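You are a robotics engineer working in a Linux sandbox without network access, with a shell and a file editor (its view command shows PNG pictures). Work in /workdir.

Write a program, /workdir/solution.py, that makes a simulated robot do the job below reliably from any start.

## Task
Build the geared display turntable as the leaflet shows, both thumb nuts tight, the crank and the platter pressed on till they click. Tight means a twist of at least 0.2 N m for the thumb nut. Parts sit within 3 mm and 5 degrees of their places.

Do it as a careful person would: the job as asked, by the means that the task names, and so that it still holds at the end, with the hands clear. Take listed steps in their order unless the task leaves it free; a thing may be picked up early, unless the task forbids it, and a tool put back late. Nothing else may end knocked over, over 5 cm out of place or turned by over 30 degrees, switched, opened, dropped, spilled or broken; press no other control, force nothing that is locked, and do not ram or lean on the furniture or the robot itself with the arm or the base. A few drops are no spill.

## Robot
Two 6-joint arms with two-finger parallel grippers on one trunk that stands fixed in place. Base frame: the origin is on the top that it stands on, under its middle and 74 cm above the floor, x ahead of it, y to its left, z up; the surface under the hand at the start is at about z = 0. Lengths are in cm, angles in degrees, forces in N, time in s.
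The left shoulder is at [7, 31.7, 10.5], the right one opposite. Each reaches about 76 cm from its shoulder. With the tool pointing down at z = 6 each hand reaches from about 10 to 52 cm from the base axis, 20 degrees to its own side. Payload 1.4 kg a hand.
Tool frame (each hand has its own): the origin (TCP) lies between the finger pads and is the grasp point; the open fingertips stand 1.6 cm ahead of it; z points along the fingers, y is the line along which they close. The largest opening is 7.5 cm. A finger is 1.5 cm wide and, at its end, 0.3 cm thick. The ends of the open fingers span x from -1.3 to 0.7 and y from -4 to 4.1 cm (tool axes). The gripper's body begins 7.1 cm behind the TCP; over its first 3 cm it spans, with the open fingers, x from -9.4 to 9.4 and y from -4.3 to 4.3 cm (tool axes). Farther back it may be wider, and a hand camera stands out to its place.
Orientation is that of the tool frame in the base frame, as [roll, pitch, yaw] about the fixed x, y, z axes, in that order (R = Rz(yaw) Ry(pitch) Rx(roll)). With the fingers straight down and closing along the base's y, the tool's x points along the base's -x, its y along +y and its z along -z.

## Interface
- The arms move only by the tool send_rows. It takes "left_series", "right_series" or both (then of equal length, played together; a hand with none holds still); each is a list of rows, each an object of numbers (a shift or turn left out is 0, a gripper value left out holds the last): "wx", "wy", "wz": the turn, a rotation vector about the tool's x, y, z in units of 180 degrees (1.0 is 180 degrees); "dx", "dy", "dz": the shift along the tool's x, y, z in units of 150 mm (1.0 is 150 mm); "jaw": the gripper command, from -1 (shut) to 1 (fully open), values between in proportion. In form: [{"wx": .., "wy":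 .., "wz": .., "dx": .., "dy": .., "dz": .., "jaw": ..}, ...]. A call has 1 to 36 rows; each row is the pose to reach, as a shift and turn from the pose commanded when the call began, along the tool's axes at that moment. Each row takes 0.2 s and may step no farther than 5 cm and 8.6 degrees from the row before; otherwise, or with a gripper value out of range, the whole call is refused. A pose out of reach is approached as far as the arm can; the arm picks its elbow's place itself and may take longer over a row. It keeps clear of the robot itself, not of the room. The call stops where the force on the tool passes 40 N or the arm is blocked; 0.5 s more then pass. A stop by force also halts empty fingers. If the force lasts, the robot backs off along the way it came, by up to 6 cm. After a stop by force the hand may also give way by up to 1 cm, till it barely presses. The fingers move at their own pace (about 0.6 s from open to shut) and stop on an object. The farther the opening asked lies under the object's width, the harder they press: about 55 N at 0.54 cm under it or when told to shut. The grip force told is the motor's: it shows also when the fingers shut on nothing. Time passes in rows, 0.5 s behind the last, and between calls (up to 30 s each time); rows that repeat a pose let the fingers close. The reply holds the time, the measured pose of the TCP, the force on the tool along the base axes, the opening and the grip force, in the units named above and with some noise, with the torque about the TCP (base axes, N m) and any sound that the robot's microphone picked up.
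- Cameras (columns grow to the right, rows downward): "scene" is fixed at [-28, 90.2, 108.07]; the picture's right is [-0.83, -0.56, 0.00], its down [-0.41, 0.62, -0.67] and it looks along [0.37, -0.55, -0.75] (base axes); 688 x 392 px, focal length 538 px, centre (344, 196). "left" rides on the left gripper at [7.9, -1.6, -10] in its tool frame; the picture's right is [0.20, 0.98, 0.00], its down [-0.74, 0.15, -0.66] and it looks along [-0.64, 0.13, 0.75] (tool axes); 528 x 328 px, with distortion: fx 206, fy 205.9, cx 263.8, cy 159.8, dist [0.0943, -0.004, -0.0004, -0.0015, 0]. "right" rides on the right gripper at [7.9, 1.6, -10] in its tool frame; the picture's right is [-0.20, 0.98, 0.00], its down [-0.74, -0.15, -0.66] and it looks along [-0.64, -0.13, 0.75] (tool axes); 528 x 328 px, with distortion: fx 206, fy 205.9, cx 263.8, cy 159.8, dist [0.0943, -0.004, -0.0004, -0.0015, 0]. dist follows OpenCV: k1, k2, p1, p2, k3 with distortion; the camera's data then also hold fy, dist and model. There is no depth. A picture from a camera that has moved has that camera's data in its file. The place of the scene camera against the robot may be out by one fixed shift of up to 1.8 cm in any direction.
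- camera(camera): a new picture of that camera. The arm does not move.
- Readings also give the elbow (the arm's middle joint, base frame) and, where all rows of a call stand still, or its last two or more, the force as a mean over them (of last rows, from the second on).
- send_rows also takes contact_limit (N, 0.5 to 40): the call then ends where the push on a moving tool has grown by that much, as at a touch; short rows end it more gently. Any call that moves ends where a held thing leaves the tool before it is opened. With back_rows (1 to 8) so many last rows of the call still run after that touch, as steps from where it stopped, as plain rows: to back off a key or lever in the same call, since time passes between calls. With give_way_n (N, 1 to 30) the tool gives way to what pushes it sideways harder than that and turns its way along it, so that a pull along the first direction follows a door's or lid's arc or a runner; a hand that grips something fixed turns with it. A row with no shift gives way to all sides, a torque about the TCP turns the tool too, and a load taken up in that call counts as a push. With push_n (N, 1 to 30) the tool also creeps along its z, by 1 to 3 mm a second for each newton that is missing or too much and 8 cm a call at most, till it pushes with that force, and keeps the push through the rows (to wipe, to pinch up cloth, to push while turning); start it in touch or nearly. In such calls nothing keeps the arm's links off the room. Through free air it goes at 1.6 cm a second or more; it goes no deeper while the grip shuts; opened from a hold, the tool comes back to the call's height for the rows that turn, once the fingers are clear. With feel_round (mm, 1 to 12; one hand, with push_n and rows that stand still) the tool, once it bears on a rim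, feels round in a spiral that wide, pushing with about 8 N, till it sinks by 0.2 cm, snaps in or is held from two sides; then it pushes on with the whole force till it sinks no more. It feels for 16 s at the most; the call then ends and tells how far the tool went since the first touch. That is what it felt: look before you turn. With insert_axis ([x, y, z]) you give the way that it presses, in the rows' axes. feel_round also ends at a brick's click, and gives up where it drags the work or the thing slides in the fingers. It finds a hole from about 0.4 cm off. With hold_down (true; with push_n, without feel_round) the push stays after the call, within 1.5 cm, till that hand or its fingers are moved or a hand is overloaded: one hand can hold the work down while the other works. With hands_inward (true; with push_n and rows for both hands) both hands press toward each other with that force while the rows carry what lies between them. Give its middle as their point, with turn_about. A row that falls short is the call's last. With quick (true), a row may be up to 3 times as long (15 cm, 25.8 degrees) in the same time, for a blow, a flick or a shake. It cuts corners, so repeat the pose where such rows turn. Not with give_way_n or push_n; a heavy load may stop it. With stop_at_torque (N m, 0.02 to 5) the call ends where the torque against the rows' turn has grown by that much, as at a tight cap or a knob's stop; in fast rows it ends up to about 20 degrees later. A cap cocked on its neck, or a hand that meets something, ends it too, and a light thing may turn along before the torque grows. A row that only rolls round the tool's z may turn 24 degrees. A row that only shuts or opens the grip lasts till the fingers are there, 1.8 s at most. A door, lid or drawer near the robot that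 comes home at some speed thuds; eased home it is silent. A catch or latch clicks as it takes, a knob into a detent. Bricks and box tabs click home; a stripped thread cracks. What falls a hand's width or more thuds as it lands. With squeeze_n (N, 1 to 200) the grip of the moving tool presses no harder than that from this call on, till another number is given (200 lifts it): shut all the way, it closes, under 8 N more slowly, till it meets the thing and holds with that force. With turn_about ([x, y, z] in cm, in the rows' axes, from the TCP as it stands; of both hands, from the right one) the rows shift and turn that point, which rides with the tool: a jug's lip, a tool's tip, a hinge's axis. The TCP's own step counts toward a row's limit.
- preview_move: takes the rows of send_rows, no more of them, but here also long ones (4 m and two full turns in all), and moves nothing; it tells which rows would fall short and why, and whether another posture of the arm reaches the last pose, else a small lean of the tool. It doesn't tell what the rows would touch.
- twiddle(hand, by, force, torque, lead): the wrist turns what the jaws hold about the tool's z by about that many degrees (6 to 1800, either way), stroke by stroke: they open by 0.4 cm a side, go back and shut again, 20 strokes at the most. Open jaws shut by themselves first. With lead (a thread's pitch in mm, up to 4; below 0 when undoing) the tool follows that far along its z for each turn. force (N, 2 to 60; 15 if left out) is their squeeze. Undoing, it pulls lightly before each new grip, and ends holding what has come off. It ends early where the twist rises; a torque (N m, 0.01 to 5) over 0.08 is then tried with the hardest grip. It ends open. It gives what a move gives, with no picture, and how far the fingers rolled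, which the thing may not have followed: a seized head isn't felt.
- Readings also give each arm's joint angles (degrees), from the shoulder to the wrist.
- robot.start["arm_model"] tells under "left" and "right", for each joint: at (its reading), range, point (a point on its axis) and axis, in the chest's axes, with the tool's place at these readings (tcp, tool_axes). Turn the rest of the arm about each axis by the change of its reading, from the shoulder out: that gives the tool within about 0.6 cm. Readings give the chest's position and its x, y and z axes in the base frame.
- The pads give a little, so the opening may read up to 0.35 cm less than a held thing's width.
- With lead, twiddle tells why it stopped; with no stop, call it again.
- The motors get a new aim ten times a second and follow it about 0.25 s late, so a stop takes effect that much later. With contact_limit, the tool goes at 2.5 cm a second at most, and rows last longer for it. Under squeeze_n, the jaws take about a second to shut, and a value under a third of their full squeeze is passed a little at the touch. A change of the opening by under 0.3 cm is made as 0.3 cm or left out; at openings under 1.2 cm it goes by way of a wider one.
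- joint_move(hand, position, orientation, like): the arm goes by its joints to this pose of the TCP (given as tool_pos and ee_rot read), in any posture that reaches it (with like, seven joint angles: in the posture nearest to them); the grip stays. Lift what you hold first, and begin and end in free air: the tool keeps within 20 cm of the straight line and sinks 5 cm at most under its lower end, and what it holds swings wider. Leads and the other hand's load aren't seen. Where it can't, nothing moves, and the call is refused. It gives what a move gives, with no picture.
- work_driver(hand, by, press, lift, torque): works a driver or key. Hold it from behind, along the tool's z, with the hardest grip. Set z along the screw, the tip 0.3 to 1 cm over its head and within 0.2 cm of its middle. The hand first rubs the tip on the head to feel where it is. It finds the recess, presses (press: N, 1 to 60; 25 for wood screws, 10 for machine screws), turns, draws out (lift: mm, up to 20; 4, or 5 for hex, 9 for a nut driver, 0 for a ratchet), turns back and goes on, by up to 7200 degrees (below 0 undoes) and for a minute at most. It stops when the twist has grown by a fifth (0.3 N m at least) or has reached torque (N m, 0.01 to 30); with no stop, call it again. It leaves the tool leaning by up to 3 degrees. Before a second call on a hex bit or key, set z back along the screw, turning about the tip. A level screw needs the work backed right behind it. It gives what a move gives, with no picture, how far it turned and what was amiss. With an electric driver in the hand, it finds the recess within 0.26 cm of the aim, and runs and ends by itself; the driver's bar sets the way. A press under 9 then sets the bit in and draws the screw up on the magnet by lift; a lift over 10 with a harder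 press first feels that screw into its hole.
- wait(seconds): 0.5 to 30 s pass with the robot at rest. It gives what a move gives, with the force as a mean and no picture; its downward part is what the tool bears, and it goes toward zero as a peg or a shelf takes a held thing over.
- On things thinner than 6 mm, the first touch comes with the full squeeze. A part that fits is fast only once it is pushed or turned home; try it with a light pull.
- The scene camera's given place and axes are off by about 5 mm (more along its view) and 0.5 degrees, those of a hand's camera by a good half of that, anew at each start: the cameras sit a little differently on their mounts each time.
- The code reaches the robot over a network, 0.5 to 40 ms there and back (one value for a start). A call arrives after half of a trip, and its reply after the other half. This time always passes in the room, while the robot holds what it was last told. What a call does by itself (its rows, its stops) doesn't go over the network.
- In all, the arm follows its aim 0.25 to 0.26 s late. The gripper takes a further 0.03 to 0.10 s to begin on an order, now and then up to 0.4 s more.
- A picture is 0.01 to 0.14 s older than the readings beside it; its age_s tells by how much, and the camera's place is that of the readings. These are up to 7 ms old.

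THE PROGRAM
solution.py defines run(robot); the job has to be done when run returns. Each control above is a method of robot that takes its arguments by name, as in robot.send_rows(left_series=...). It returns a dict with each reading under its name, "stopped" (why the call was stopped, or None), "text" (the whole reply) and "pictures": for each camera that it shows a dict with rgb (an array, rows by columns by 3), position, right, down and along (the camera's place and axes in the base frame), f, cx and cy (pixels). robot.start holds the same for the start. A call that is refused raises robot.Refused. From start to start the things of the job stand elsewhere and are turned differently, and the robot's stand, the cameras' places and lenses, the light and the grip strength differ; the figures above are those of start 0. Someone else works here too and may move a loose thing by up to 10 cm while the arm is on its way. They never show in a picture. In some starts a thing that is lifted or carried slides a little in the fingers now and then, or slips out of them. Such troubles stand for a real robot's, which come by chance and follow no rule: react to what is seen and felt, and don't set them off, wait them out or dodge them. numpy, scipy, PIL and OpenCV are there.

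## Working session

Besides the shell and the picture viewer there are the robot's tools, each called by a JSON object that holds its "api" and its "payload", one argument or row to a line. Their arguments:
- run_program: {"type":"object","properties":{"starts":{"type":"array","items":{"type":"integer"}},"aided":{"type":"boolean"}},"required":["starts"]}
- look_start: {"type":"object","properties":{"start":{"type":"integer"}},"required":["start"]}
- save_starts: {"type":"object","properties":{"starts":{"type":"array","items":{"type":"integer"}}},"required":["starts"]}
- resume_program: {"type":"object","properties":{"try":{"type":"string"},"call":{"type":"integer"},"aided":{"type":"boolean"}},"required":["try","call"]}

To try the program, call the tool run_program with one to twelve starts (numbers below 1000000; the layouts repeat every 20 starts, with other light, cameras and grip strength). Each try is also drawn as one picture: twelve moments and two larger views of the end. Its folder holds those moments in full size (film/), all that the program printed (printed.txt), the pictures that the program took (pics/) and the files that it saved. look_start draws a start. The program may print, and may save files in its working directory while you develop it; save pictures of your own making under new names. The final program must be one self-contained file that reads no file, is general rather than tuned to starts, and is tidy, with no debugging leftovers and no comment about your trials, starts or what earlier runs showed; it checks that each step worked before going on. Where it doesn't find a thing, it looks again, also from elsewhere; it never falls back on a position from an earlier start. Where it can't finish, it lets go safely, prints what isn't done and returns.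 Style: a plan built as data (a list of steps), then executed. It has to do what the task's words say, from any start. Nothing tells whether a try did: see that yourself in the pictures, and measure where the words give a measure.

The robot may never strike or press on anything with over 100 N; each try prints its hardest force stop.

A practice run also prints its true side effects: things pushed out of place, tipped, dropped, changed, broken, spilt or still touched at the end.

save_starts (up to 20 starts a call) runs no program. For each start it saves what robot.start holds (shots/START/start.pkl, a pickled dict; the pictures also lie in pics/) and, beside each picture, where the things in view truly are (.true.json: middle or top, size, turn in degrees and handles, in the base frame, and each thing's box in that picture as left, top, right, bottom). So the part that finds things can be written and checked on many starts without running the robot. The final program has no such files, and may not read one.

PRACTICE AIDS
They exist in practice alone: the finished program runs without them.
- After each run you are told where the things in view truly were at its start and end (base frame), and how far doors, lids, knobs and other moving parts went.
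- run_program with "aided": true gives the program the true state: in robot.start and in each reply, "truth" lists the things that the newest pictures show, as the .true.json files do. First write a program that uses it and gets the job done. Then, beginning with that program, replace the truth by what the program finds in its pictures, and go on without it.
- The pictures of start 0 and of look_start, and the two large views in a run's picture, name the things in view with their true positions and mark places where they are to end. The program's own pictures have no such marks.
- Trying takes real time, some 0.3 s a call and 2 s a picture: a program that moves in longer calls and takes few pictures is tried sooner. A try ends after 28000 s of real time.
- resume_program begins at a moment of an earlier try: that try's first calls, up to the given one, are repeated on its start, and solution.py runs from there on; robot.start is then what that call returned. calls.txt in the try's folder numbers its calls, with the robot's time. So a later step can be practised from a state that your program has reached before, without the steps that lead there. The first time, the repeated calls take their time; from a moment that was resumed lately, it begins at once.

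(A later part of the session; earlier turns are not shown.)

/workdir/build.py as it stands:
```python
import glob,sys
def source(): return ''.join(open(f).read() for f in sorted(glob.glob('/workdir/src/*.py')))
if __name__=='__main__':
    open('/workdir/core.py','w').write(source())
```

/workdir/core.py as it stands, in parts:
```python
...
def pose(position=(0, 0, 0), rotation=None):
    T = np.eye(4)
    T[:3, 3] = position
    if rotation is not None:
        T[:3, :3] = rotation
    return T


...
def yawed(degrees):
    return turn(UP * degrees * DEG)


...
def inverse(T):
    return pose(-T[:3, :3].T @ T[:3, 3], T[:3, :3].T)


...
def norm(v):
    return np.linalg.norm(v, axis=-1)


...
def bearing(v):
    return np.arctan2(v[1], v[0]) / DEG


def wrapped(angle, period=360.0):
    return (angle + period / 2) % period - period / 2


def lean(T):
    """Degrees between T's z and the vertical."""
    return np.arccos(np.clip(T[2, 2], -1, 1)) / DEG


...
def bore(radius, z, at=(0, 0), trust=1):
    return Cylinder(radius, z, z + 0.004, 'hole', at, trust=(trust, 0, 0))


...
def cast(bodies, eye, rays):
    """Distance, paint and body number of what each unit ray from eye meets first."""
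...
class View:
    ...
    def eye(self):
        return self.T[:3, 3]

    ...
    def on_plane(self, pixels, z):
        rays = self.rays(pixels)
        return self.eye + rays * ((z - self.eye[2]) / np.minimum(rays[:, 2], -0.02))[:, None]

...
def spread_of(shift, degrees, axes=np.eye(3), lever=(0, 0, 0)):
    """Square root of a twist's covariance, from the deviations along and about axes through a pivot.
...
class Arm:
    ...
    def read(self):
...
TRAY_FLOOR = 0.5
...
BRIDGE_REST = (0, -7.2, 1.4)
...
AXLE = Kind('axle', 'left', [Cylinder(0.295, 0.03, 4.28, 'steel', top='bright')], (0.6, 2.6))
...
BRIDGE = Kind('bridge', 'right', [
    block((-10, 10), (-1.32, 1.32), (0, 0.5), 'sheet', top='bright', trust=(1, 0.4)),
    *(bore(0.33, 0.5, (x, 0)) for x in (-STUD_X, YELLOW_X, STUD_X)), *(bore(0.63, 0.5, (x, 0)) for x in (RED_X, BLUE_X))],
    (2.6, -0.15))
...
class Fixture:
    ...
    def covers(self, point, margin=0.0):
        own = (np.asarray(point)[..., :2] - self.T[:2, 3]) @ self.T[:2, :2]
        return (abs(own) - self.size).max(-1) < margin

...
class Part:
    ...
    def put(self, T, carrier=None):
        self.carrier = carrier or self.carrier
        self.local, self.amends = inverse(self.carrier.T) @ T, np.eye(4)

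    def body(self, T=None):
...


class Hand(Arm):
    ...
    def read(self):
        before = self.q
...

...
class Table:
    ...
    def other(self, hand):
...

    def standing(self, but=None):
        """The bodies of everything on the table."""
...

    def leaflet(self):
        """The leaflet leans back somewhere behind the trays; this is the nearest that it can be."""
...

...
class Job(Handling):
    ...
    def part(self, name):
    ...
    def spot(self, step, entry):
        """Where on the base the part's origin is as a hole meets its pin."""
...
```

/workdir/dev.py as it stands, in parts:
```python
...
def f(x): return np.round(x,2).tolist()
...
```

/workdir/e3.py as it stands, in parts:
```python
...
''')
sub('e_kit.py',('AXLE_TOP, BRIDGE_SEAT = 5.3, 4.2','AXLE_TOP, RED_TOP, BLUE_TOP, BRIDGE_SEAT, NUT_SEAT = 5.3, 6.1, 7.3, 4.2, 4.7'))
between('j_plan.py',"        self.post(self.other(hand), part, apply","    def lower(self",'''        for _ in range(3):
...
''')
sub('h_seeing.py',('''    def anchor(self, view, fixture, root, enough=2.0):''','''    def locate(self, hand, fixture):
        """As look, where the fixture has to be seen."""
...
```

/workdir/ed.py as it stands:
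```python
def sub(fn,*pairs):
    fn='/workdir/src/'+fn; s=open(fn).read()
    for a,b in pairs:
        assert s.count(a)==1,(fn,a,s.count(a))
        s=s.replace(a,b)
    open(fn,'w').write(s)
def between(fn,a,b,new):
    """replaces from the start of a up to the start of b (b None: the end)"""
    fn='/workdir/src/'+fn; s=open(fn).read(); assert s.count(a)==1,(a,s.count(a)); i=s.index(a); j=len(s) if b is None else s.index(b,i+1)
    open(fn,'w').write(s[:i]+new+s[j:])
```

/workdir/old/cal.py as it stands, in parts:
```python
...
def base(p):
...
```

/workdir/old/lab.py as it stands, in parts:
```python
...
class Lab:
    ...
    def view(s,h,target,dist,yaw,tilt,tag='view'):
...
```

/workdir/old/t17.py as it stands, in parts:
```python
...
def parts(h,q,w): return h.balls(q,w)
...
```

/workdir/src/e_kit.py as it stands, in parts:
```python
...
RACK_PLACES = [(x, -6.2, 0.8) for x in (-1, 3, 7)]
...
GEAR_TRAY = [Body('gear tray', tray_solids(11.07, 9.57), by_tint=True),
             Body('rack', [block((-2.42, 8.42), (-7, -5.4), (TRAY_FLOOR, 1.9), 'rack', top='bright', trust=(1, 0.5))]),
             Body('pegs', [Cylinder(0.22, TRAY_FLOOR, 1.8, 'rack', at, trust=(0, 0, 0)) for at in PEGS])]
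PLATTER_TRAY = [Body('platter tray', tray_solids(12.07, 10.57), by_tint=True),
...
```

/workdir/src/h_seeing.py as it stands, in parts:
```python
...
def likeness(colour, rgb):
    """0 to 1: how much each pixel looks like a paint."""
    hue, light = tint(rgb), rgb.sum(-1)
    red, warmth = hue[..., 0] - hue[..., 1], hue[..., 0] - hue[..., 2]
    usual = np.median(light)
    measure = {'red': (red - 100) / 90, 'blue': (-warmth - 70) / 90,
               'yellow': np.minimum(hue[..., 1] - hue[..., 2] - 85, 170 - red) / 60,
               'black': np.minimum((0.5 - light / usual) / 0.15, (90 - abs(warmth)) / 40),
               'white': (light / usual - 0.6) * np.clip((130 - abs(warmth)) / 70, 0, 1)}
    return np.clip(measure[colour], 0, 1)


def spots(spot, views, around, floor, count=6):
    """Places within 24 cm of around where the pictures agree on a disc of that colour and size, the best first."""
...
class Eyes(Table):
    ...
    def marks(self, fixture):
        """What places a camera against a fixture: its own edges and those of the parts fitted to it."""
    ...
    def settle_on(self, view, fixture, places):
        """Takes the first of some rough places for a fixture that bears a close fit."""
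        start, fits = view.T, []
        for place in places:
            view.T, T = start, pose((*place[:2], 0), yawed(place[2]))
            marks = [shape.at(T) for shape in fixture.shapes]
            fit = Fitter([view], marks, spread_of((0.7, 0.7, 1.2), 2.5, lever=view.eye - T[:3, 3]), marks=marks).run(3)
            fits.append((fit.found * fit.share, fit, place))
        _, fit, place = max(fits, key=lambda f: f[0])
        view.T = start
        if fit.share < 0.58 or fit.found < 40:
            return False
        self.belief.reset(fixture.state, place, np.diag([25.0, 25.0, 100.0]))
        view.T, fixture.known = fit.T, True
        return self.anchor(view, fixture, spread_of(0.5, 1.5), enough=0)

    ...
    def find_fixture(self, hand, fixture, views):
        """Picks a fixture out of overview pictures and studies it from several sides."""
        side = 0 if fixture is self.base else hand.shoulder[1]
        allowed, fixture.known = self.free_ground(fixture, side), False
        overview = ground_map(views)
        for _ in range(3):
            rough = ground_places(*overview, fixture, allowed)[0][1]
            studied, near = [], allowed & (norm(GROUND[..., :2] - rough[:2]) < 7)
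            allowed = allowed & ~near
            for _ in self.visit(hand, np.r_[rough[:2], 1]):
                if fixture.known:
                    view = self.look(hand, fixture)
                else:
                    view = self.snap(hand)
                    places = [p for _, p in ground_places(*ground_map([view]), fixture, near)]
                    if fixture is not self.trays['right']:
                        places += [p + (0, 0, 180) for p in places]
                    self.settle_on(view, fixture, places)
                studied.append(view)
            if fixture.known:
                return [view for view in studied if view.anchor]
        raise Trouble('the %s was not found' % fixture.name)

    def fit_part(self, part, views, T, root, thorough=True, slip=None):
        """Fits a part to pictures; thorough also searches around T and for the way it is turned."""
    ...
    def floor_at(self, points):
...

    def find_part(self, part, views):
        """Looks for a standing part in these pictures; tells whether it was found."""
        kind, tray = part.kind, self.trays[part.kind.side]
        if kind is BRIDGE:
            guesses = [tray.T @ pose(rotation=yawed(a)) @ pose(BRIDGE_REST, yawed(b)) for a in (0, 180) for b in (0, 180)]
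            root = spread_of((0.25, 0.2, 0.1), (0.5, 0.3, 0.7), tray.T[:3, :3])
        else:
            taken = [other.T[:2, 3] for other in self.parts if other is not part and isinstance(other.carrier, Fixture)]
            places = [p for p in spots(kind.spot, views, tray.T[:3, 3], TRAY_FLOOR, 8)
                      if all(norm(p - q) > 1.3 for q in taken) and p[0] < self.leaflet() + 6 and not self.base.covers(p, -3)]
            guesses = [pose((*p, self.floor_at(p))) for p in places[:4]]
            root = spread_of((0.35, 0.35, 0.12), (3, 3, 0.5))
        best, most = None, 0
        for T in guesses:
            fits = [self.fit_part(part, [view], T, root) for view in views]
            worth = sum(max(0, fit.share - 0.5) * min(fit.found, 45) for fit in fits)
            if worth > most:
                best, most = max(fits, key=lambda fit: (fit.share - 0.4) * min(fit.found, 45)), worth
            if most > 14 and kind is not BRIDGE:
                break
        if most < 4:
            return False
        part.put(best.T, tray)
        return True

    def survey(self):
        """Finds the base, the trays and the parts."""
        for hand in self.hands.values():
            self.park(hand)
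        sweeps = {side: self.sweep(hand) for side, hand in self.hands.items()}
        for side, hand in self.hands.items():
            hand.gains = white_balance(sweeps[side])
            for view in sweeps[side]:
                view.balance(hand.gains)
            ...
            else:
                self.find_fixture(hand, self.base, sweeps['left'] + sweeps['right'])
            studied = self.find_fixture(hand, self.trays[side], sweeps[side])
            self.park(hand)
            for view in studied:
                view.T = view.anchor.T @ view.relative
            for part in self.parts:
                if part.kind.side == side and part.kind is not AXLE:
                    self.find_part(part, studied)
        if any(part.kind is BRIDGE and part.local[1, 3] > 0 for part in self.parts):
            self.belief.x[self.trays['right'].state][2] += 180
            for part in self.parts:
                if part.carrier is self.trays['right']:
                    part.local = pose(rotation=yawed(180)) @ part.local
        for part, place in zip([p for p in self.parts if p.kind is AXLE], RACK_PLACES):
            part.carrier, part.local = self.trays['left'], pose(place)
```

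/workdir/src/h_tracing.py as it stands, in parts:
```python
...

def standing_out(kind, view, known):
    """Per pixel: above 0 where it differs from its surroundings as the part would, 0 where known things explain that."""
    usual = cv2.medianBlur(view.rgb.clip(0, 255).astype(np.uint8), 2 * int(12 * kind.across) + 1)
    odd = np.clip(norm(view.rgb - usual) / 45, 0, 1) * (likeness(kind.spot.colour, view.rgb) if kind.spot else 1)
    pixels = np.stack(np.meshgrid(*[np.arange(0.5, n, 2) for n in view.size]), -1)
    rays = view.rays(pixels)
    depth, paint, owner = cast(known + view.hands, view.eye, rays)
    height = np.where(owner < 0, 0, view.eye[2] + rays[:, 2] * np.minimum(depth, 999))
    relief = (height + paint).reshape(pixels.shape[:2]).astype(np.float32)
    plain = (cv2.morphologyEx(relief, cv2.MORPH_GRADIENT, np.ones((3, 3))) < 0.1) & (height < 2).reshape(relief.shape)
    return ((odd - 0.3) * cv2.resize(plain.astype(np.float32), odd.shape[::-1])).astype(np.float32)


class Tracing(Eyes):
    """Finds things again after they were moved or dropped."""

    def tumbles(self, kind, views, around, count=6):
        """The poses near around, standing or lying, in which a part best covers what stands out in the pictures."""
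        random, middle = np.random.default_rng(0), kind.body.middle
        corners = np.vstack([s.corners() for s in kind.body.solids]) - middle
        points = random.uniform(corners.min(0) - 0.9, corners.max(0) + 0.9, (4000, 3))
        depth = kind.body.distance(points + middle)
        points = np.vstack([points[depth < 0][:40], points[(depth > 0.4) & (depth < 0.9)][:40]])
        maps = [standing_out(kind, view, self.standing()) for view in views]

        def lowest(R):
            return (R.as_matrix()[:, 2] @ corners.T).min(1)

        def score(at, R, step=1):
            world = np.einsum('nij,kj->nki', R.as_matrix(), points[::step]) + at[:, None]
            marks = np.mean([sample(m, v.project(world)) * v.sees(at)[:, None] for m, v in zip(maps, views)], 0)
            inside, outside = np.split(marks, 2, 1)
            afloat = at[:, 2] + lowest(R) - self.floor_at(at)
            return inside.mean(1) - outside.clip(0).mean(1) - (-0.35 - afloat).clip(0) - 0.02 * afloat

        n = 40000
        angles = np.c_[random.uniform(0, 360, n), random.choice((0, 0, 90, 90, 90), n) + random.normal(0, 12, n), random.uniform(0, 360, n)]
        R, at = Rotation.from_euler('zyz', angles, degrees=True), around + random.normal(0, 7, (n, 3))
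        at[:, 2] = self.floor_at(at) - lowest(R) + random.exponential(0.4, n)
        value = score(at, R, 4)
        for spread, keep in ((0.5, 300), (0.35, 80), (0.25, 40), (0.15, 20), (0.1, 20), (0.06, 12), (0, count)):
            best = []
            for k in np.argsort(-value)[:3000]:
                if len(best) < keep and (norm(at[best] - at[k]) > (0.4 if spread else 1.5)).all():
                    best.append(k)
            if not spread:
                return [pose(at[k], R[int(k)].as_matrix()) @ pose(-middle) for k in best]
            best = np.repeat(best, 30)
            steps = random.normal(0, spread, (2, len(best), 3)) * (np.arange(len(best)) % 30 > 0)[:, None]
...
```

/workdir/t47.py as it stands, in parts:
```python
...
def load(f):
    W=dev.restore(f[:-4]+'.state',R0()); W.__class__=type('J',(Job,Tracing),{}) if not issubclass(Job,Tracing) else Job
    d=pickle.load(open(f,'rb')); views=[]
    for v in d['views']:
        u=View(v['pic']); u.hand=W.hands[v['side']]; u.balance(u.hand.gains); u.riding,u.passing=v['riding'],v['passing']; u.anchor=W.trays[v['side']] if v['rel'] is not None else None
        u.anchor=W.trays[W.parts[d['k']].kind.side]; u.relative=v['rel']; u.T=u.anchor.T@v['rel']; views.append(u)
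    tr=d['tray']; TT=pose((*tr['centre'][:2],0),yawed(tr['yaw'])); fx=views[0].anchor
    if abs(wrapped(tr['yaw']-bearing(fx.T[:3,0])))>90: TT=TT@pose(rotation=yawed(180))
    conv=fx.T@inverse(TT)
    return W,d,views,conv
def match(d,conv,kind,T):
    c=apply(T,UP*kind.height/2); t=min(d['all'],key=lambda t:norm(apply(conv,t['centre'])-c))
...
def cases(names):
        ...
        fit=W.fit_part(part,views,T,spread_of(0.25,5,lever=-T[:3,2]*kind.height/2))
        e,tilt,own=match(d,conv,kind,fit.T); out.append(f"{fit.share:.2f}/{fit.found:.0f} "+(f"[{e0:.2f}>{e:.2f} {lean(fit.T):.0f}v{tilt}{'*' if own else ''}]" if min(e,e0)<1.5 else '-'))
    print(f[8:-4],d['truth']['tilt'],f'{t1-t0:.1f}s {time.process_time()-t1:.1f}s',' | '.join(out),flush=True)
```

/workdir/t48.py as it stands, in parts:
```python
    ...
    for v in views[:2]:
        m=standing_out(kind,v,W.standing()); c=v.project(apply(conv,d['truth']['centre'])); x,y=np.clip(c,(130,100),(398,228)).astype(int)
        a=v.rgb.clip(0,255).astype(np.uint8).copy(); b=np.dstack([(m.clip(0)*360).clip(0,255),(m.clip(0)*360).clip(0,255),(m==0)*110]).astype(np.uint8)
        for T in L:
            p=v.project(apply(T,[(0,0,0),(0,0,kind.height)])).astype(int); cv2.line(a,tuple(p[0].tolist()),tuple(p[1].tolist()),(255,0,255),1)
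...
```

View /workdir/v/a.png

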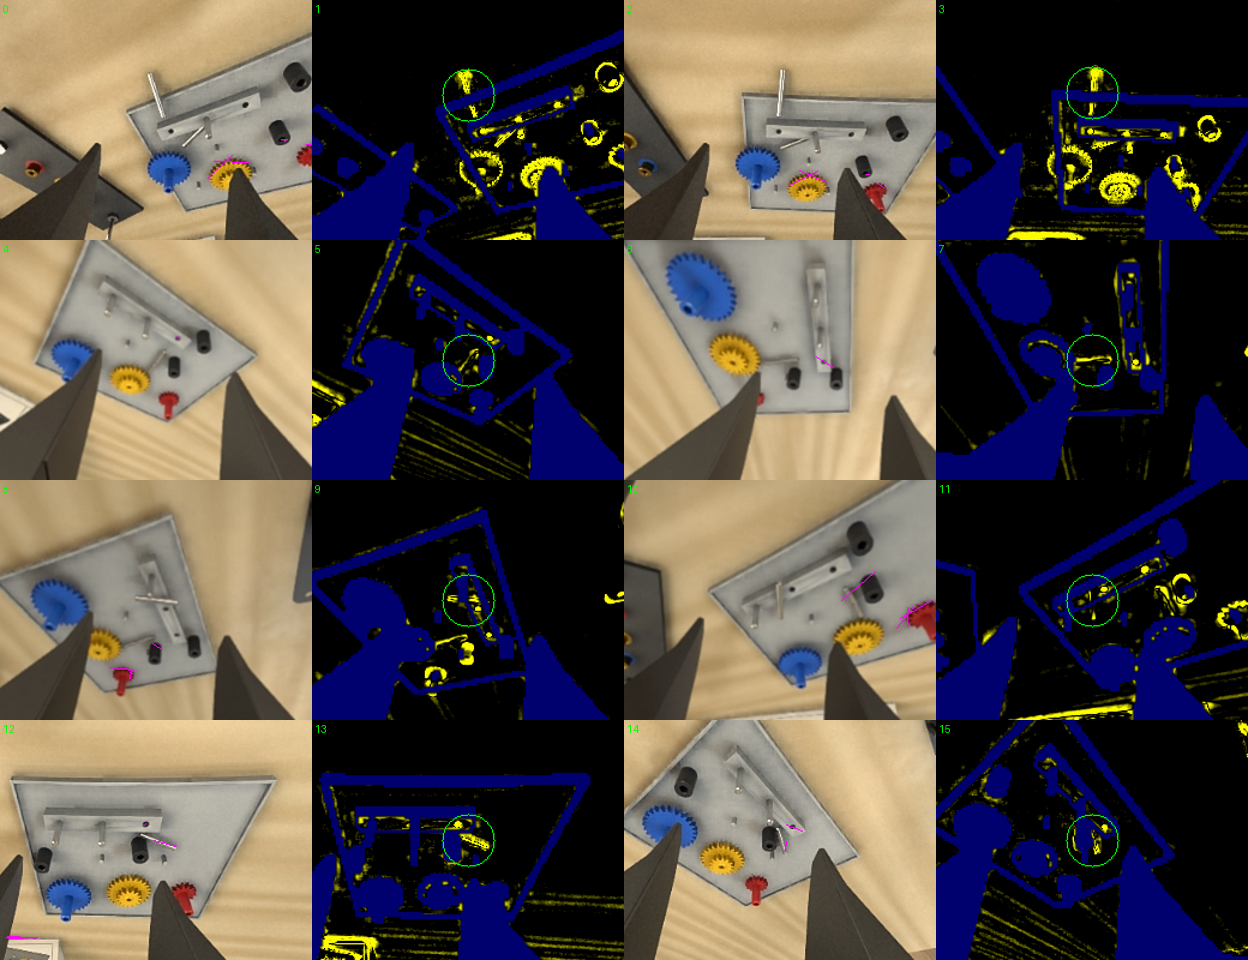

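```bash
cd /workdir; python - <<'EOF'
from ed import *
sub('h_seeing.py',("""               'white': (light""","""               'steel': np.minimum((light / usual - 0.3) / 0.15, (130 - abs(warmth - 25)) / 40),
               'white': (light"""))
sub('e_kit.py',("""top='bright', trust=(1, 0.5))]),
""","""top='bright', trust=(1, 0.5)),
                           *(bore(0.33, 1.9, at[:2], 0) for at in RACK_PLACES)]),
"""))
between('h_tracing.py',"    odd = np.clip(norm","    pixels = ","""    colour = kind.spot.colour if kind.spot else 'steel'
    like = cv2.erode(likeness(colour, view.rgb), np.ones((1, 1) if kind.spot else (3, 3)))
    odd = like * np.clip(norm(view.rgb - usual) / 40, 0, 1)
""")
between('h_tracing.py',"        for spread, keep in",None,"""        for spread, keep, room in ((0.5, 200, 0.6), (0.35, 80, 0.8), (0.25, 40, 1), (0.15, 20, 1), (0.1, 16, 1), (0.06, 12, 1), (0, count, 1)):
            best = []
            for k in np.argsort(-value)[:6000]:
                if len(best) < keep and (norm(at[best] - at[k]) > room).all():
                    best.append(k)
            if not spread:
                return [(value[k], pose(at[k], R[int(k)].as_matrix()) @ pose(-middle)) for k in best]
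            best = np.repeat(best, 40)
            steps = random.normal(0, spread, (2, len(best), 3)) * (np.arange(len(best)) % 40 > 0)[:, None]
            at, R = at[best] + steps[0], Rotation.from_rotvec(steps[1] * 1.3 / kind.body.reach) * R[best]
            value = score(at, R)
""")
s=open('t47.py').read()
s=s.replace("for T in L:","for val,T in L[:4]:").replace('out.append(f"{fit.share','out.append(f"{val:.2f} {fit.share')
open('t47.py','w').write(s)
s=open('t48.py').read().replace("for T in L:","for val,T in L[:3]:"); open('t48.py','w').write(s)
EOF
python build.py; timeout 570 python t47.py axle;  ls -la v/fits027.pkl
```

```text
58_0 64 1.7s 1.1s 0.43 0.60/129 - | 0.42 0.68/142 - | 0.37 0.65/126 - | 0.35 0.74/142 -
58_1 0 1.5s 1.2s 0.35 0.81/174 - | 0.33 0.81/143 - | 0.32 0.50/110 - | 0.31 0.43/95 -
58_2 69 1.6s 1.0s 0.43 0.77/147 [0.26>0.27 116v69*] | 0.42 0.76/143 [0.94>1.01 119v90] | 0.39 0.50/93 [1.23>1.05 55v69*] | 0.39 0.71/154 [1.37>1.26 22v0]
59_0 0 1.6s 1.2s 0.52 0.85/172 [0.37>0.20 1v0*] | 0.40 0.78/164 [0.72>0.27 0v0*] | 0.37 0.40/84 - | 0.30 0.68/123 -
59_1 110 1.5s 1.1s 0.57 0.85/181 [0.26>0.13 0v0] | 0.38 0.74/161 [0.79>0.43 1v0] | 0.37 0.63/128 [0.27>0.34 65v110*] | 0.33 0.55/118 -
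59_2 90 1.5s 1.1s 0.54 0.80/165 [0.26>0.20 2v0] | 0.47 0.64/127 [0.22>0.29 115v110] | 0.45 0.71/118 [0.37>0.29 89v90*] | 0.43 0.62/133 -
60_0 90 1.7s 1.2s 0.31 0.76/124 [0.32>0.42 95v90*] | 0.24 0.41/83 [0.89>0.99 98v90*] | 0.22 0.55/82 - | 0.21 0.55/62 -
60_1 90 1.0s 0.7s 0.32 0.65/92 - | 0.30 0.61/86 - | 0.30 0.52/44 [1.23>1.42 31v90*] | 0.28 0.88/60 -
60_2 90 1.5s 1.2s 0.43 0.59/126 - | 0.43 0.65/141 - | 0.43 0.55/118 - | 0.43 0.57/125 -
61_0 90 1.4s 1.2s 0.44 0.73/150 [0.40>0.27 96v90*] | 0.32 0.70/129 - | 0.31 0.47/80 - | 0.30 0.42/77 -
61_1 90 1.5s 1.1s 0.38 0.64/129 [0.63>0.39 80v90] | 0.36 0.46/96 - | 0.35 0.47/101 - | 0.34 0.63/81 -
61_2 0 1.6s 1.1s 0.39 0.66/137 [0.23>0.21 98v90] | 0.37 0.53/100 - | 0.36 0.70/138 [0.28>0.17 93v90] | 0.34 0.68/84 -
62_0 90 1.7s 1.2s 0.40 0.65/120 [0.78>0.77 80v90*] | 0.39 0.68/144 - | 0.36 0.78/168 - | 0.35 0.75/161 -
62_1 0 1.4s 1.2s 0.40 0.69/119 [0.56>0.26 95v90] | 0.35 0.68/130 - | 0.32 0.64/137 - | 0.32 0.58/125 -
62_2 90 1.4s 1.1s 0.51 0.75/156 [1.49>1.17 120v90] | 0.39 0.68/76 [0.69>0.72 93v90] | 0.38 0.64/134 - | 0.37 0.44/96 -
63_0 0 1.3s 0.8s 0.35 0.45/62 - | 0.35 0.46/67 - | 0.34 0.49/71 - | 0.33 0.47/69 -
63_1 109 1.4s 0.8s 0.46 0.57/81 [0.16>0.33 115v109*] | 0.38 0.59/81 - | 0.35 0.44/58 - | 0.34 0.54/75 -
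63_2 90 1.3s 0.8s 0.42 0.55/79 - | 0.41 0.56/81 - | 0.41 0.56/81 - | 0.40 0.56/75 [0.43>0.18 108v108]ls: cannot access 'v/fits027.pkl': No such file or directory
```

```bash
cd /workdir; python - <<'EOF'
s=open('t47.py').read()
s=s.replace("    return W,d,views,conv\n","""    order=(0,6,4,1,5,7,3,2,9,11,8,10,12)
    for k in order[:order.index(d['k'])]:
        g=f[:11]+f'{k}.pkl'
        if os.path.exists(g):
            t=pickle.load(open(g,'rb'))['truth']; p=W.parts[k]
            if t['tilt']<25: p.put(conv@pose(np.array(t['centre'])-UP*p.kind.height/2,yawed(t['yaw'])),W.trays[p.kind.side])
    return W,d,views,conv
""")
open('t47.py','w').write(s)
EOF
timeout 570 python t47.py axle; python t48.py 58_0 60_2 61_1 63_2
```

```text
58_0 64 1.6s 1.1s 0.43 0.60/129 - | 0.42 0.68/142 - | 0.37 0.65/126 - | 0.35 0.74/142 -
58_1 0 1.4s 1.2s 0.32 0.44/95 - | 0.31 0.73/147 - | 0.30 0.44/96 - | 0.29 0.80/157 -
58_2 69 1.6s 1.1s 0.41 0.78/165 [0.17>0.25 108v69*] | 0.40 0.59/126 - | 0.35 0.78/119 [1.08>0.91 114v90] | 0.34 0.57/123 -
59_0 0 1.6s 1.2s 0.52 0.85/172 [0.37>0.20 1v0*] | 0.40 0.78/164 [0.72>0.27 0v0*] | 0.37 0.40/84 - | 0.30 0.68/123 -
59_1 110 1.5s 1.1s 0.43 0.61/125 [0.30>0.35 116v110*] | 0.32 0.56/116 - | 0.29 0.48/100 - | 0.28 0.46/100 -
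59_2 90 1.5s 1.1s 0.46 0.71/119 [0.35>0.29 89v90*] | 0.46 0.65/129 [0.36>0.37 110v110] | 0.43 0.57/123 - | 0.43 0.50/108 -
60_0 90 1.5s 1.2s 0.31 0.76/124 [0.32>0.42 95v90*] | 0.24 0.41/83 [0.89>0.99 98v90*] | 0.22 0.55/82 - | 0.21 0.55/62 -
60_1 90 1.5s 0.7s 0.31 0.64/93 [0.37>0.34 91v90] | 0.30 0.67/95 - | 0.30 0.88/61 - | 0.30 0.63/90 -
60_2 90 1.5s 1.3s 0.45 0.58/126 - | 0.44 0.64/140 - | 0.44 0.65/135 - | 0.43 0.57/123 -
61_0 90 1.5s 1.2s 0.44 0.73/150 [0.40>0.27 96v90*] | 0.32 0.70/129 - | 0.31 0.47/80 - | 0.30 0.42/77 -
61_1 90 1.8s 1.2s 0.38 0.64/129 [0.63>0.39 80v90] | 0.36 0.43/91 - | 0.33 0.47/100 - | 0.32 0.52/113 -
61_2 0 1.5s 1.2s 0.37 0.74/149 [0.20>0.28 87v90] | 0.35 0.56/110 - | 0.33 0.45/91 - | 0.31 0.54/95 [1.55>1.44 51v90]
62_0 90 1.5s 1.2s 0.40 0.65/120 [0.78>0.77 80v90*] | 0.39 0.68/144 - | 0.36 0.78/168 - | 0.35 0.75/161 -
62_1 0 1.7s 1.2s 0.40 0.69/119 [0.56>0.26 95v90] | 0.31 0.57/121 - | 0.29 0.54/76 - | 0.29 0.79/113 -
62_2 90 1.7s 1.2s 0.51 0.71/143 [1.48>1.36 52v90] | 0.43 0.68/141 - | 0.38 0.73/152 - | 0.36 0.73/158 -
63_0 0 1.1s 1.0s 0.35 0.45/62 - | 0.35 0.46/67 - | 0.34 0.49/71 - | 0.33 0.47/69 -
63_1 109 1.2s 0.8s 0.48 0.55/74 [0.13>0.33 110v109*] | 0.38 0.52/75 - | 0.36 0.77/50 - | 0.34 0.52/76 -
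63_2 90 1.4s 0.8s 0.42 0.55/79 - | 0.40 0.56/78 [0.51>0.27 101v108] | 0.39 0.35/48 - | 0.38 0.55/79 -
```

View /workdir/v/a.png

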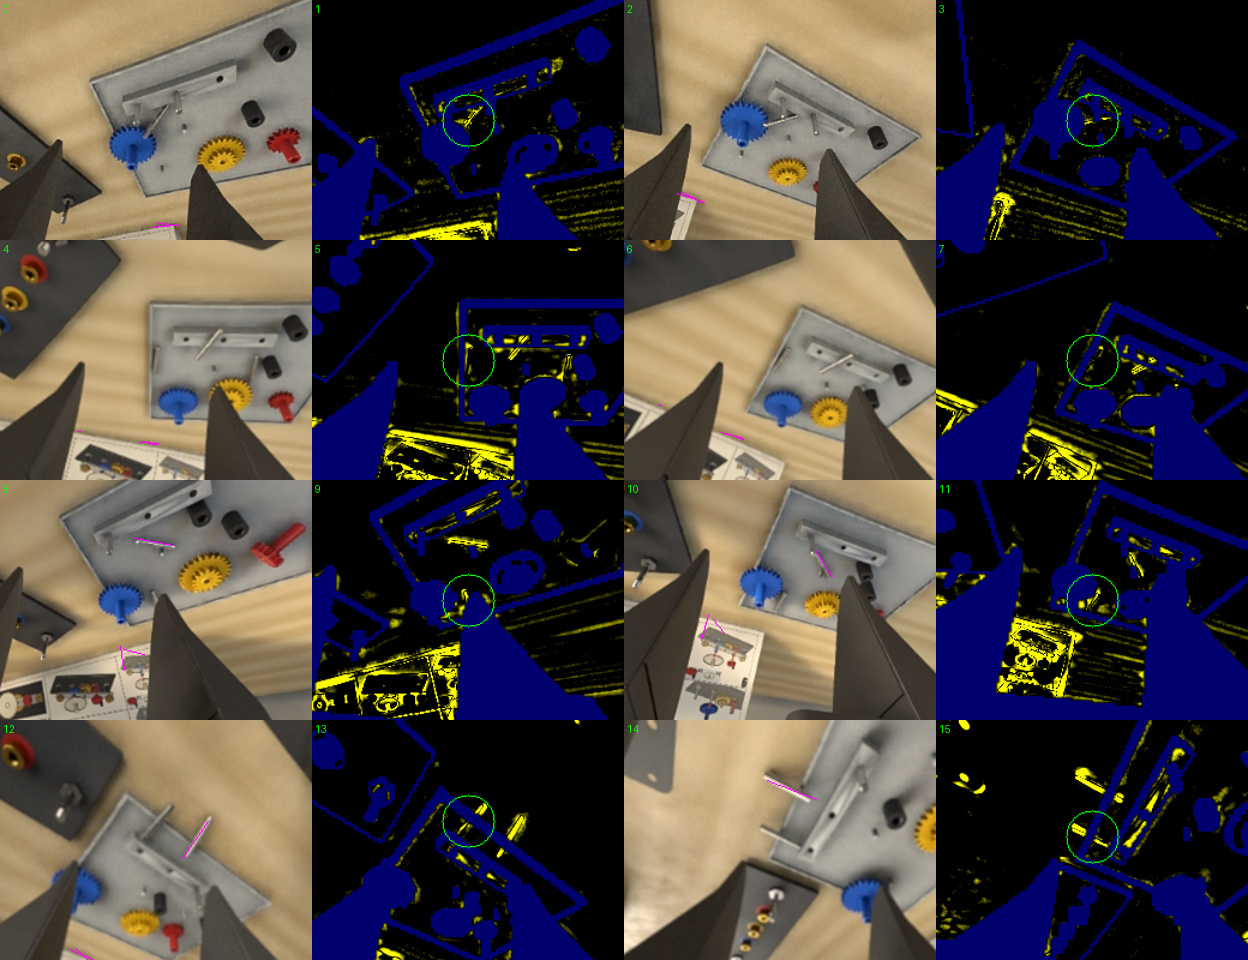

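```bash
cd /workdir; python - <<'EOF'
from ed import *
between('h_tracing.py',"def standing_out","class Tracing","")
sub('h_tracing.py',("    def tumbles(self",'''    def standing_out(self, kind, view):
        """Per pixel: above 0 where it differs from its surroundings as the part would, 0 where known things explain that."""
        usual = cv2.medianBlur(view.rgb.clip(0, 255).astype(np.uint8), 2 * int(12 * kind.across) + 1)
        like = likeness(kind.spot.colour, view.rgb) if kind.spot else cv2.erode(likeness('steel', view.rgb), np.ones((3, 3)))
        odd = like * np.clip(norm(view.rgb - usual) / 40, 0, 1)
        pixels = np.stack(np.meshgrid(*[np.arange(0.5, n, 2) for n in view.size]), -1)
        rays, ground = view.rays(pixels), view.on_plane(pixels, 0)
        depth, paint, owner = cast(self.standing() + view.hands, view.eye, rays)
        height = np.where(owner < 0, 0, view.eye[2] + rays[:, 2] * np.minimum(depth, 999))
        relief = (height + paint).reshape(pixels.shape[:2]).astype(np.float32)
        plain = cv2.morphologyEx(relief, cv2.MORPH_GRADIENT, np.ones((3, 3))) < 0.1
        plain &= ((height < 2) & (ground[:, 0] < self.leaflet() + 3)).reshape(plain.shape)
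        return ((odd - 0.3) * cv2.resize(plain.astype(np.float32), odd.shape[::-1])).astype(np.float32)

    def tumbles(self'''),
("standing_out(kind, view, self.standing()) for","self.standing_out(kind, view) for"))
s=open('t48.py').read().replace("standing_out(kind,v,W.standing())","W.standing_out(kind,v)"); open('t48.py','w').write(s)
EOF
python build.py; timeout 570 python t47.py axle;  ls -la v/fits027.pkl
```

```text
58_0 64 1.6s 1.2s 0.21 0.63/95 [0.63>0.56 81v64*] | 0.18 0.57/82 - | 0.17 0.58/113 [0.98>0.99 130v64*] | 0.16 0.59/91 [1.22>1.24 96v64*]
58_1 0 1.9s 1.1s 0.29 0.57/108 - | 0.27 0.66/138 [0.32>0.48 134v64] | 0.23 0.66/143 [1.10>0.96 17v0*] | 0.23 0.64/64 [1.30>1.11 33v0]
58_2 69 1.8s 1.1s 0.44 0.77/148 [0.32>0.32 116v69*] | 0.39 0.57/122 - | 0.37 0.74/105 [1.31>0.94 123v90] | 0.31 0.57/115 [1.50>1.42 34v69*]
59_0 0 1.6s 1.1s 0.50 0.85/174 [0.28>0.18 0v0*] | 0.30 0.55/106 [1.41>1.50 34v0] | 0.26 0.58/87 [1.18>1.04 36v0*] | 0.24 0.44/54 [1.37>1.53 63v0*]
59_1 110 1.7s 1.1s 0.43 0.61/125 [0.30>0.35 116v110*] | 0.35 0.55/120 - | 0.29 0.52/110 [1.15>0.96 32v110*] | 0.28 0.44/95 -
59_2 90 1.6s 1.0s 0.45 0.71/118 [0.33>0.26 92v90*] | 0.44 0.65/128 [0.33>0.35 113v110] | 0.41 0.45/98 [1.38>1.54 138v110] | 0.39 0.56/122 -
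60_0 90 1.5s 1.2s 0.31 0.76/124 [0.32>0.42 95v90*] | 0.26 0.38/67 - | 0.25 0.50/86 [0.93>1.15 91v90*] | 0.22 0.64/132 [1.28>1.93 118v90*]
60_1 90 1.2s 0.7s 0.30 0.64/54 [0.83>1.33 38v90*] | 0.30 0.51/36 - | 0.29 0.58/52 - | 0.27 0.58/78 -
60_2 90 1.7s 1.1s 0.38 0.73/154 - | 0.36 0.59/27 [0.58>0.46 39v90] | 0.32 0.59/122 [1.48>1.39 45v90] | 0.31 0.73/101 -
61_0 90 1.5s 1.2s 0.44 0.73/150 [0.40>0.27 96v90*] | 0.34 0.74/152 [1.35>0.88 115v90*] | 0.34 0.70/144 [1.02>0.67 69v90*] | 0.34 0.68/121 -
61_1 90 1.4s 1.1s 0.38 0.64/129 [0.63>0.39 80v90] | 0.34 0.63/133 - | 0.31 0.75/133 [0.30>0.30 95v90*] | 0.28 0.62/118 [0.67>0.25 103v90]
61_2 0 1.6s 1.1s 0.39 0.68/136 [0.54>0.05 89v90] | 0.36 0.74/143 [0.25>0.30 87v90] | 0.33 0.75/151 - | 0.32 0.54/101 [1.42>1.61 125v90]
62_0 90 1.4s 1.1s 0.39 0.64/113 [0.69>0.53 89v90*] | 0.32 0.74/150 [1.10>0.89 69v90*] | 0.28 0.58/118 - | 0.22 0.55/111 -
62_1 0 1.3s 1.1s 0.37 0.63/127 [1.06>0.99 66v90] | 0.30 0.67/145 - | 0.27 0.70/86 [0.31>0.29 89v90] | 0.25 0.63/103 -
62_2 90 1.5s 1.0s 0.47 0.69/144 [1.65>1.48 53v90] | 0.43 0.77/118 [0.75>0.82 106v90] | 0.36 0.66/133 - | 0.28 0.70/89 [1.14>1.15 84v90]
63_0 0 1.3s 0.7s 0.27 0.60/83 [1.05>0.90 25v0*] | 0.23 0.45/46 - | 0.22 0.30/33 - | 0.21 0.74/28 -
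63_1 109 1.3s 0.8s 0.46 0.49/66 [0.48>0.26 104v109*] | 0.34 0.73/62 - | 0.31 0.44/64 - | 0.31 0.35/51 -
63_2 90 1.2s 0.7s 0.41 0.57/76 [0.29>0.20 108v108] | 0.38 0.52/29 - | 0.34 0.58/83 [0.22>0.40 90v90*] | 0.34 0.60/29 -ls: cannot access 'v/fits027.pkl': No such file or directory
```

```bash
cd /workdir; ps aux | grep t43 | head -4; free -m; cat v/t43.log; cat t20.py t21.py | head -60
```

```text
agent     6414  0.0  0.0   4320  2588 ?        S    10:52   0:00 grep t43
               total        used        free      shared  buff/cache   available
Mem:            3984        2014         873          13        1336        1970
Swap:              0           0           0
from tl import *
import dev,json,glob
class R0:
    Refused=Exception
    def __init__(s,k): s.start=pickle.load(open(f'shots/{k}/start.pkl','rb'))
def world(k):
    W=Handling(R0(k)); T={}
    for fn in glob.glob(f'shots/{k}/pics/*.true.json'):
        for t in json.load(open(fn))['things']: T[t['name']]=t
    return W,T
def P(t,z): return pose((*t['centre'][:2],z),yawed(t['yaw']))
if __name__=='__main__':
  for k in range(20):
    W,T=world(k)
    if 'bridge' not in T: print(k,'nobridge'); continue
    A,B=P(T['bridge'],1.4),P(T['turntable base'],4.2); res=[]
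    for side,h in W.hands.items():
        for rel in(0,180):
            best=(-99,)
            for along in(-2.4,0,2.4):
                for pitch in(-5,0,10,20,30,40):
                    room=99
                    for U in(A,B):
                        tool=grasp_pose(BRIDGE,U@pose((along+2.4,0,0)),bearing(U[:3,0])+rel,pitch)
                        for V in(tool,raised(tool)):
                            q=h.joints_for(V); room=min(room,-99 if q is None else h.chain.room(q))
                    best=max(best,(min(round(room),8)-abs(pitch)/20-abs(along)/10,round(room),along,pitch))
            if best[0]>-12: res.append((side[0],rel,*best[1:]))
    print(k,T['bridge']['centre'][:2],T['turntable base']['yaw'],res)
from t20 import *
def setup(k):
    W,T=world(k)
    def setf(f,t): W.belief.x[f.state]=(*t['centre'][:2],t['yaw']); f.known=True
    setf(W.base,T['turntable base']); setf(W.trays['left'],T['gear tray']); setf(W.trays['right'],T['platter tray'])
    L=[]
    for fn in glob.glob(f'shots/{k}/pics/*.true.json'):
        for t in json.load(open(fn))['things']:
            if not any(u['name']==t['name'] and np.linalg.norm(np.subtract(u['centre'],t['centre']))<.5 for u in L): L.append(t)
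    for t in L:
        for nm,kind in(('bridge',BRIDGE),('thumb nut',NUT),('hand crank',CRANK),('platter',PLATTER)):
            if t['name']==nm:
                p=Part(nm+str(len(W.parts)),kind); p.put(P(t,1.4 if kind is BRIDGE else t['centre'][2]-kind.height/2),W.trays['right']); W.parts.append(p)
    for kind,x,z in[(AXLE,RED_X,1),(AXLE,YELLOW_X,1),(AXLE,BLUE_X,1),(DOUBLE_GEAR,YELLOW_X,2.25),(SMALL_GEAR,RED_X,2.3),(TALL_GEAR,BLUE_X,2.3),(SPACER,-STUD_X,1.7),(SPACER,STUD_X,1.7)]:
        p=Part(kind.name+str(len(W.parts)),kind); p.carrier=W.base; p.local=pose((x,0,z)); p.fitted=True; W.parts.append(p)
    return W,T
if __name__=='__main__':
  for k in range(20):
    W,T=setup(k); out=[]
    for p in sorted(W.parts,key=lambda p:[BRIDGE,NUT,CRANK,PLATTER,p.kind].index(p.kind)):
        if p.fitted: continue
        seats={BRIDGE:[(0,4.2)],NUT:[(-8.8,4.7),(8.8,4.7)],CRANK:[(RED_X,5.2)],PLATTER:[(BLUE_X,6.4)]}[p.kind]
        for x,z in seats:
            t=time.time(); w,g=W.plan_grip(p,p.T,W.base.T@pose((x,0,z)))
            out.append(f"{p.kind.name[:3]} {w:.1f} "+('' if g is None or w<-99 else f"{g.hand.side[0]}{g.pitch}"+(f" a{g.point[0]} sk{wrapped(g.taking-bearing(p.T[:3,0]),180):.0f}" if p.kind is BRIDGE else '')))
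        if p.kind is BRIDGE: p.carrier=W.base; p.local=pose((0,0,4.2))
    print(k,' | '.join(out))
```

```bash
cd /workdir; cat > e4.py <<'EOF'
from ed import *
between('h_seeing.py','    def find_part(self','    def survey(self','''    def standing_guesses(self, part, views, around):
        """Where a part may be standing, each with the spread of that guess."""
        tray = self.trays[part.kind.side]
        if part.kind is BRIDGE:
            root = spread_of((0.25, 0.2, 0.1), (0.5, 0.3, 0.7), tray.T[:3, :3])
            return [(tray.T @ pose(rotation=yawed(a)) @ pose(BRIDGE_REST, yawed(b)), root) for a in (0, 180) for b in (0, 180)]
        taken = [other.T[:2, 3] for other in self.parts if other is not part and isinstance(other.carrier, Fixture)]
        if part.kind is AXLE:
            places = [T for T in (tray.T @ pose(at) for at in RACK_PLACES) if all(norm(T[:2, 3] - q) > 1 for q in taken)]
            return [(T, spread_of(0.08, 1)) for T in places]
        places = [p for p in spots(part.kind.spot, views, around, TRAY_FLOOR, 8)
                  if all(norm(p - q) > 1.3 for q in taken) and p[0] < self.leaflet() + 6 and not self.base.covers(p, -3)]
        return [(pose((*p, self.floor_at(p))), spread_of((0.35, 0.35, 0.12), (3, 3, 0.5))) for p in places[:4]]

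    def best_guess(self, part, views, guesses, enough=np.inf):
        """The pose, fitted from one of the guesses, that the pictures bear out best; None if they bear out none."""
        best, most = None, 4
        for T, root in guesses:
            fits = [self.fit_part(part, [view], T, root) for view in views]
            worth = sum(max(0, fit.share - 0.5) * min(fit.found, 45) for fit in fits)
            if worth > most:
                best, most = max(fits, key=lambda fit: (fit.share - 0.4) * min(fit.found, 45)).T, worth
            if most > enough:
                break
        return best

''')
sub('h_seeing.py',('''                    self.find_part(part, studied)
''','''                    guesses = self.standing_guesses(part, studied, self.trays[side].T[:3, 3])
                    T = self.best_guess(part, studied, guesses, np.inf if part.kind is BRIDGE else 14)
                    if T is not None:
                        part.put(T, self.trays[side])
'''),
('''            marks = [shape.at(T) for shape in fixture.shapes]
''','''            marks = [mark.at(T @ inverse(fixture.T) @ mark.T) for mark in self.marks(fixture)]
'''),
('''                    if fixture is not self.trays['right']:
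                        places += [p + (0, 0, 180) for p in places]
                    self.settle_on(view, fixture, places)
''','''                    places += [p + (0, 0, 180) for p in places]
                    if fixture is self.trays['right']:      # it looks the same both ways round
                        places = [p for p in places if abs(wrapped(p[2] - bearing(fixture.T[:3, 0]))) <= 90]
                    self.settle_on(view, fixture, places)
'''))
EOF
python e4.py; python build.py; cat > t49.py <<'EOF'
from t47 import *
for f in cases(sys.argv[1:]):
    W,d,views,conv=load(f); part=W.parts[d['k']]; kind=part.kind; t0=time.process_time(); out=[]
    def worth(T,root):
        fits=[W.fit_part(part,[v],T,root) for v in views]; b=max(fits,key=lambda fit:(fit.share-0.4)*min(fit.found,45))
        e,tilt,own=match(d,conv,kind,b.T)
        return f"{sum(max(0,x.share-.5)*min(x.found,45) for x in fits):.0f}"+(f"[{e:.2f} {lean(b.T):.0f}v{tilt}{'*' if own else ''}]" if e<1.5 else '')
    for T,root in W.standing_guesses(part,views,d['last'][:3,3]): out.append(worth(T,root))
    out.append('||')
    if kind is not AXLE:
      for val,T in W.tumbles(kind,views,d['last'][:3,3],3):
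        fit=W.fit_part(part,views,T,spread_of(0.3,7,lever=-T[:3,2]*kind.height/2))
        out.append(f"{val:.2f}/{fit.share:.2f}/"+worth(fit.T,spread_of(0.15,1.5)))
    print(f[8:-4],kind.name,d['truth']['tilt'],f'{time.process_time()-t0:.0f}s',' '.join(out),flush=True)
EOF
timeout 580 python t49.py axle "small gear" bridge 62_7 60_3 59_11
```

```text
58_0 axle 64 0s 0 ||
58_1 axle 0 1s 0 42[0.09 0v0*] ||
58_2 axle 69 1s 0 1 ||
58_4 small gear 0 5s 36[0.09 1v0*] || 0.39/0.77/38[0.10 1v0*] 0.35/0.42/9[1.12 103v0*] 0.34/0.41/0
59_0 axle 0 0s 1 ||
59_1 axle 110 1s 0 0 ||
59_11 crank 22 5s 22[0.39 2v22*] || 0.59/0.35/0[0.96 115v22*] 0.56/0.94/58[0.16 23v22*] 0.53/0.94/58[0.16 23v22*]
59_2 axle 90 1s 0 0 0 ||
59_4 small gear 81 5s 0[0.75 3v81*] || 0.50/0.71/35[0.16 82v81*] 0.40/0.41/1 0.37/0.75/35[0.15 82v81*]
59_8 bridge 0 7s 6 9 0 0 || 0.25/0.24/0 0.25/0.47/4 0.24/0.30/0
60_0 axle 90 0s 0 ||
60_1 axle 90 0s 0 0 ||
60_2 axle 90 1s 0 0 1 ||
60_3 double gear 18 5s 7[0.84 3v18*] || 0.45/0.52/10[0.23 8v18*] 0.45/0.39/0[1.10 43v18*] 0.44/0.30/0[1.44 66v18*]
60_4 small gear 0 4s 36[0.05 1v0*] || 0.36/0.76/36[0.15 1v0*] 0.32/0.43/3 0.30/0.31/0[1.38 48v0*]
60_8 bridge 0 7s 0[0.59 0v0*] 0[1.00 0v0*] 2 2 || 0.21/0.25/0 0.20/0.45/4 0.20/0.46/2
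61_0 axle 90 0s 0 ||
61_1 axle 90 1s 0 6 ||
61_2 axle 0 1s 4 1 35[0.07 0v0*] ||
61_4 small gear 107 5s 0[1.39 4v107*] 0[0.83 2v107*] || 0.55/0.87/48[0.11 110v107*] 0.36/0.39/0 0.35/0.25/0[1.37 54v107*]
62_0 axle 90 0s 2 ||
62_1 axle 0 1s 2 57[0.06 0v0*] ||
62_2 axle 90 1s 2 0 ||
62_4 small gear 0 4s 43[0.09 0v0*] || 0.39/0.81/42[0.09 1v0*] 0.34/0.36/0[0.51 116v0*] 0.34/0.33/0
62_7 spacer 90 5s 2[0.98 1v90*] 0 4[0.57 0v90*] 0 || 0.41/0.69/33[0.51 129v90*] 0.36/0.48/1 0.35/0.85/49[0.08 87v90*]
62_8 bridge 0 6s 22[0.11 0v0*] 7[0.94 0v0*] 0 0 || 0.36/0.27/0 0.34/0.25/0 0.31/0.32/0
63_0 axle 0 0s 23[0.12 0v0*] ||
63_1 axle 109 0s 0 ||
63_2 axle 90 0s 0 0 ||
63_4 small gear 0 5s 8[0.08 1v0*] || 0.52/0.57/9[0.09 1v0*] 0.46/0.35/0 0.45/0.48/10[1.04 98v0*]
63_8 bridge 0 8s 20[0.06 0v0*] 4[0.11 0v0*] 0 0 || 0.24/0.26/0 0.22/0.41/12 0.22/0.26/0
```

```bash
cd /workdir; python t48.py 59_8 60_8 62_8 63_8; ls -la v/fits027.pkl
```

```text
ls: cannot access 'v/fits027.pkl': No such file or directory
```

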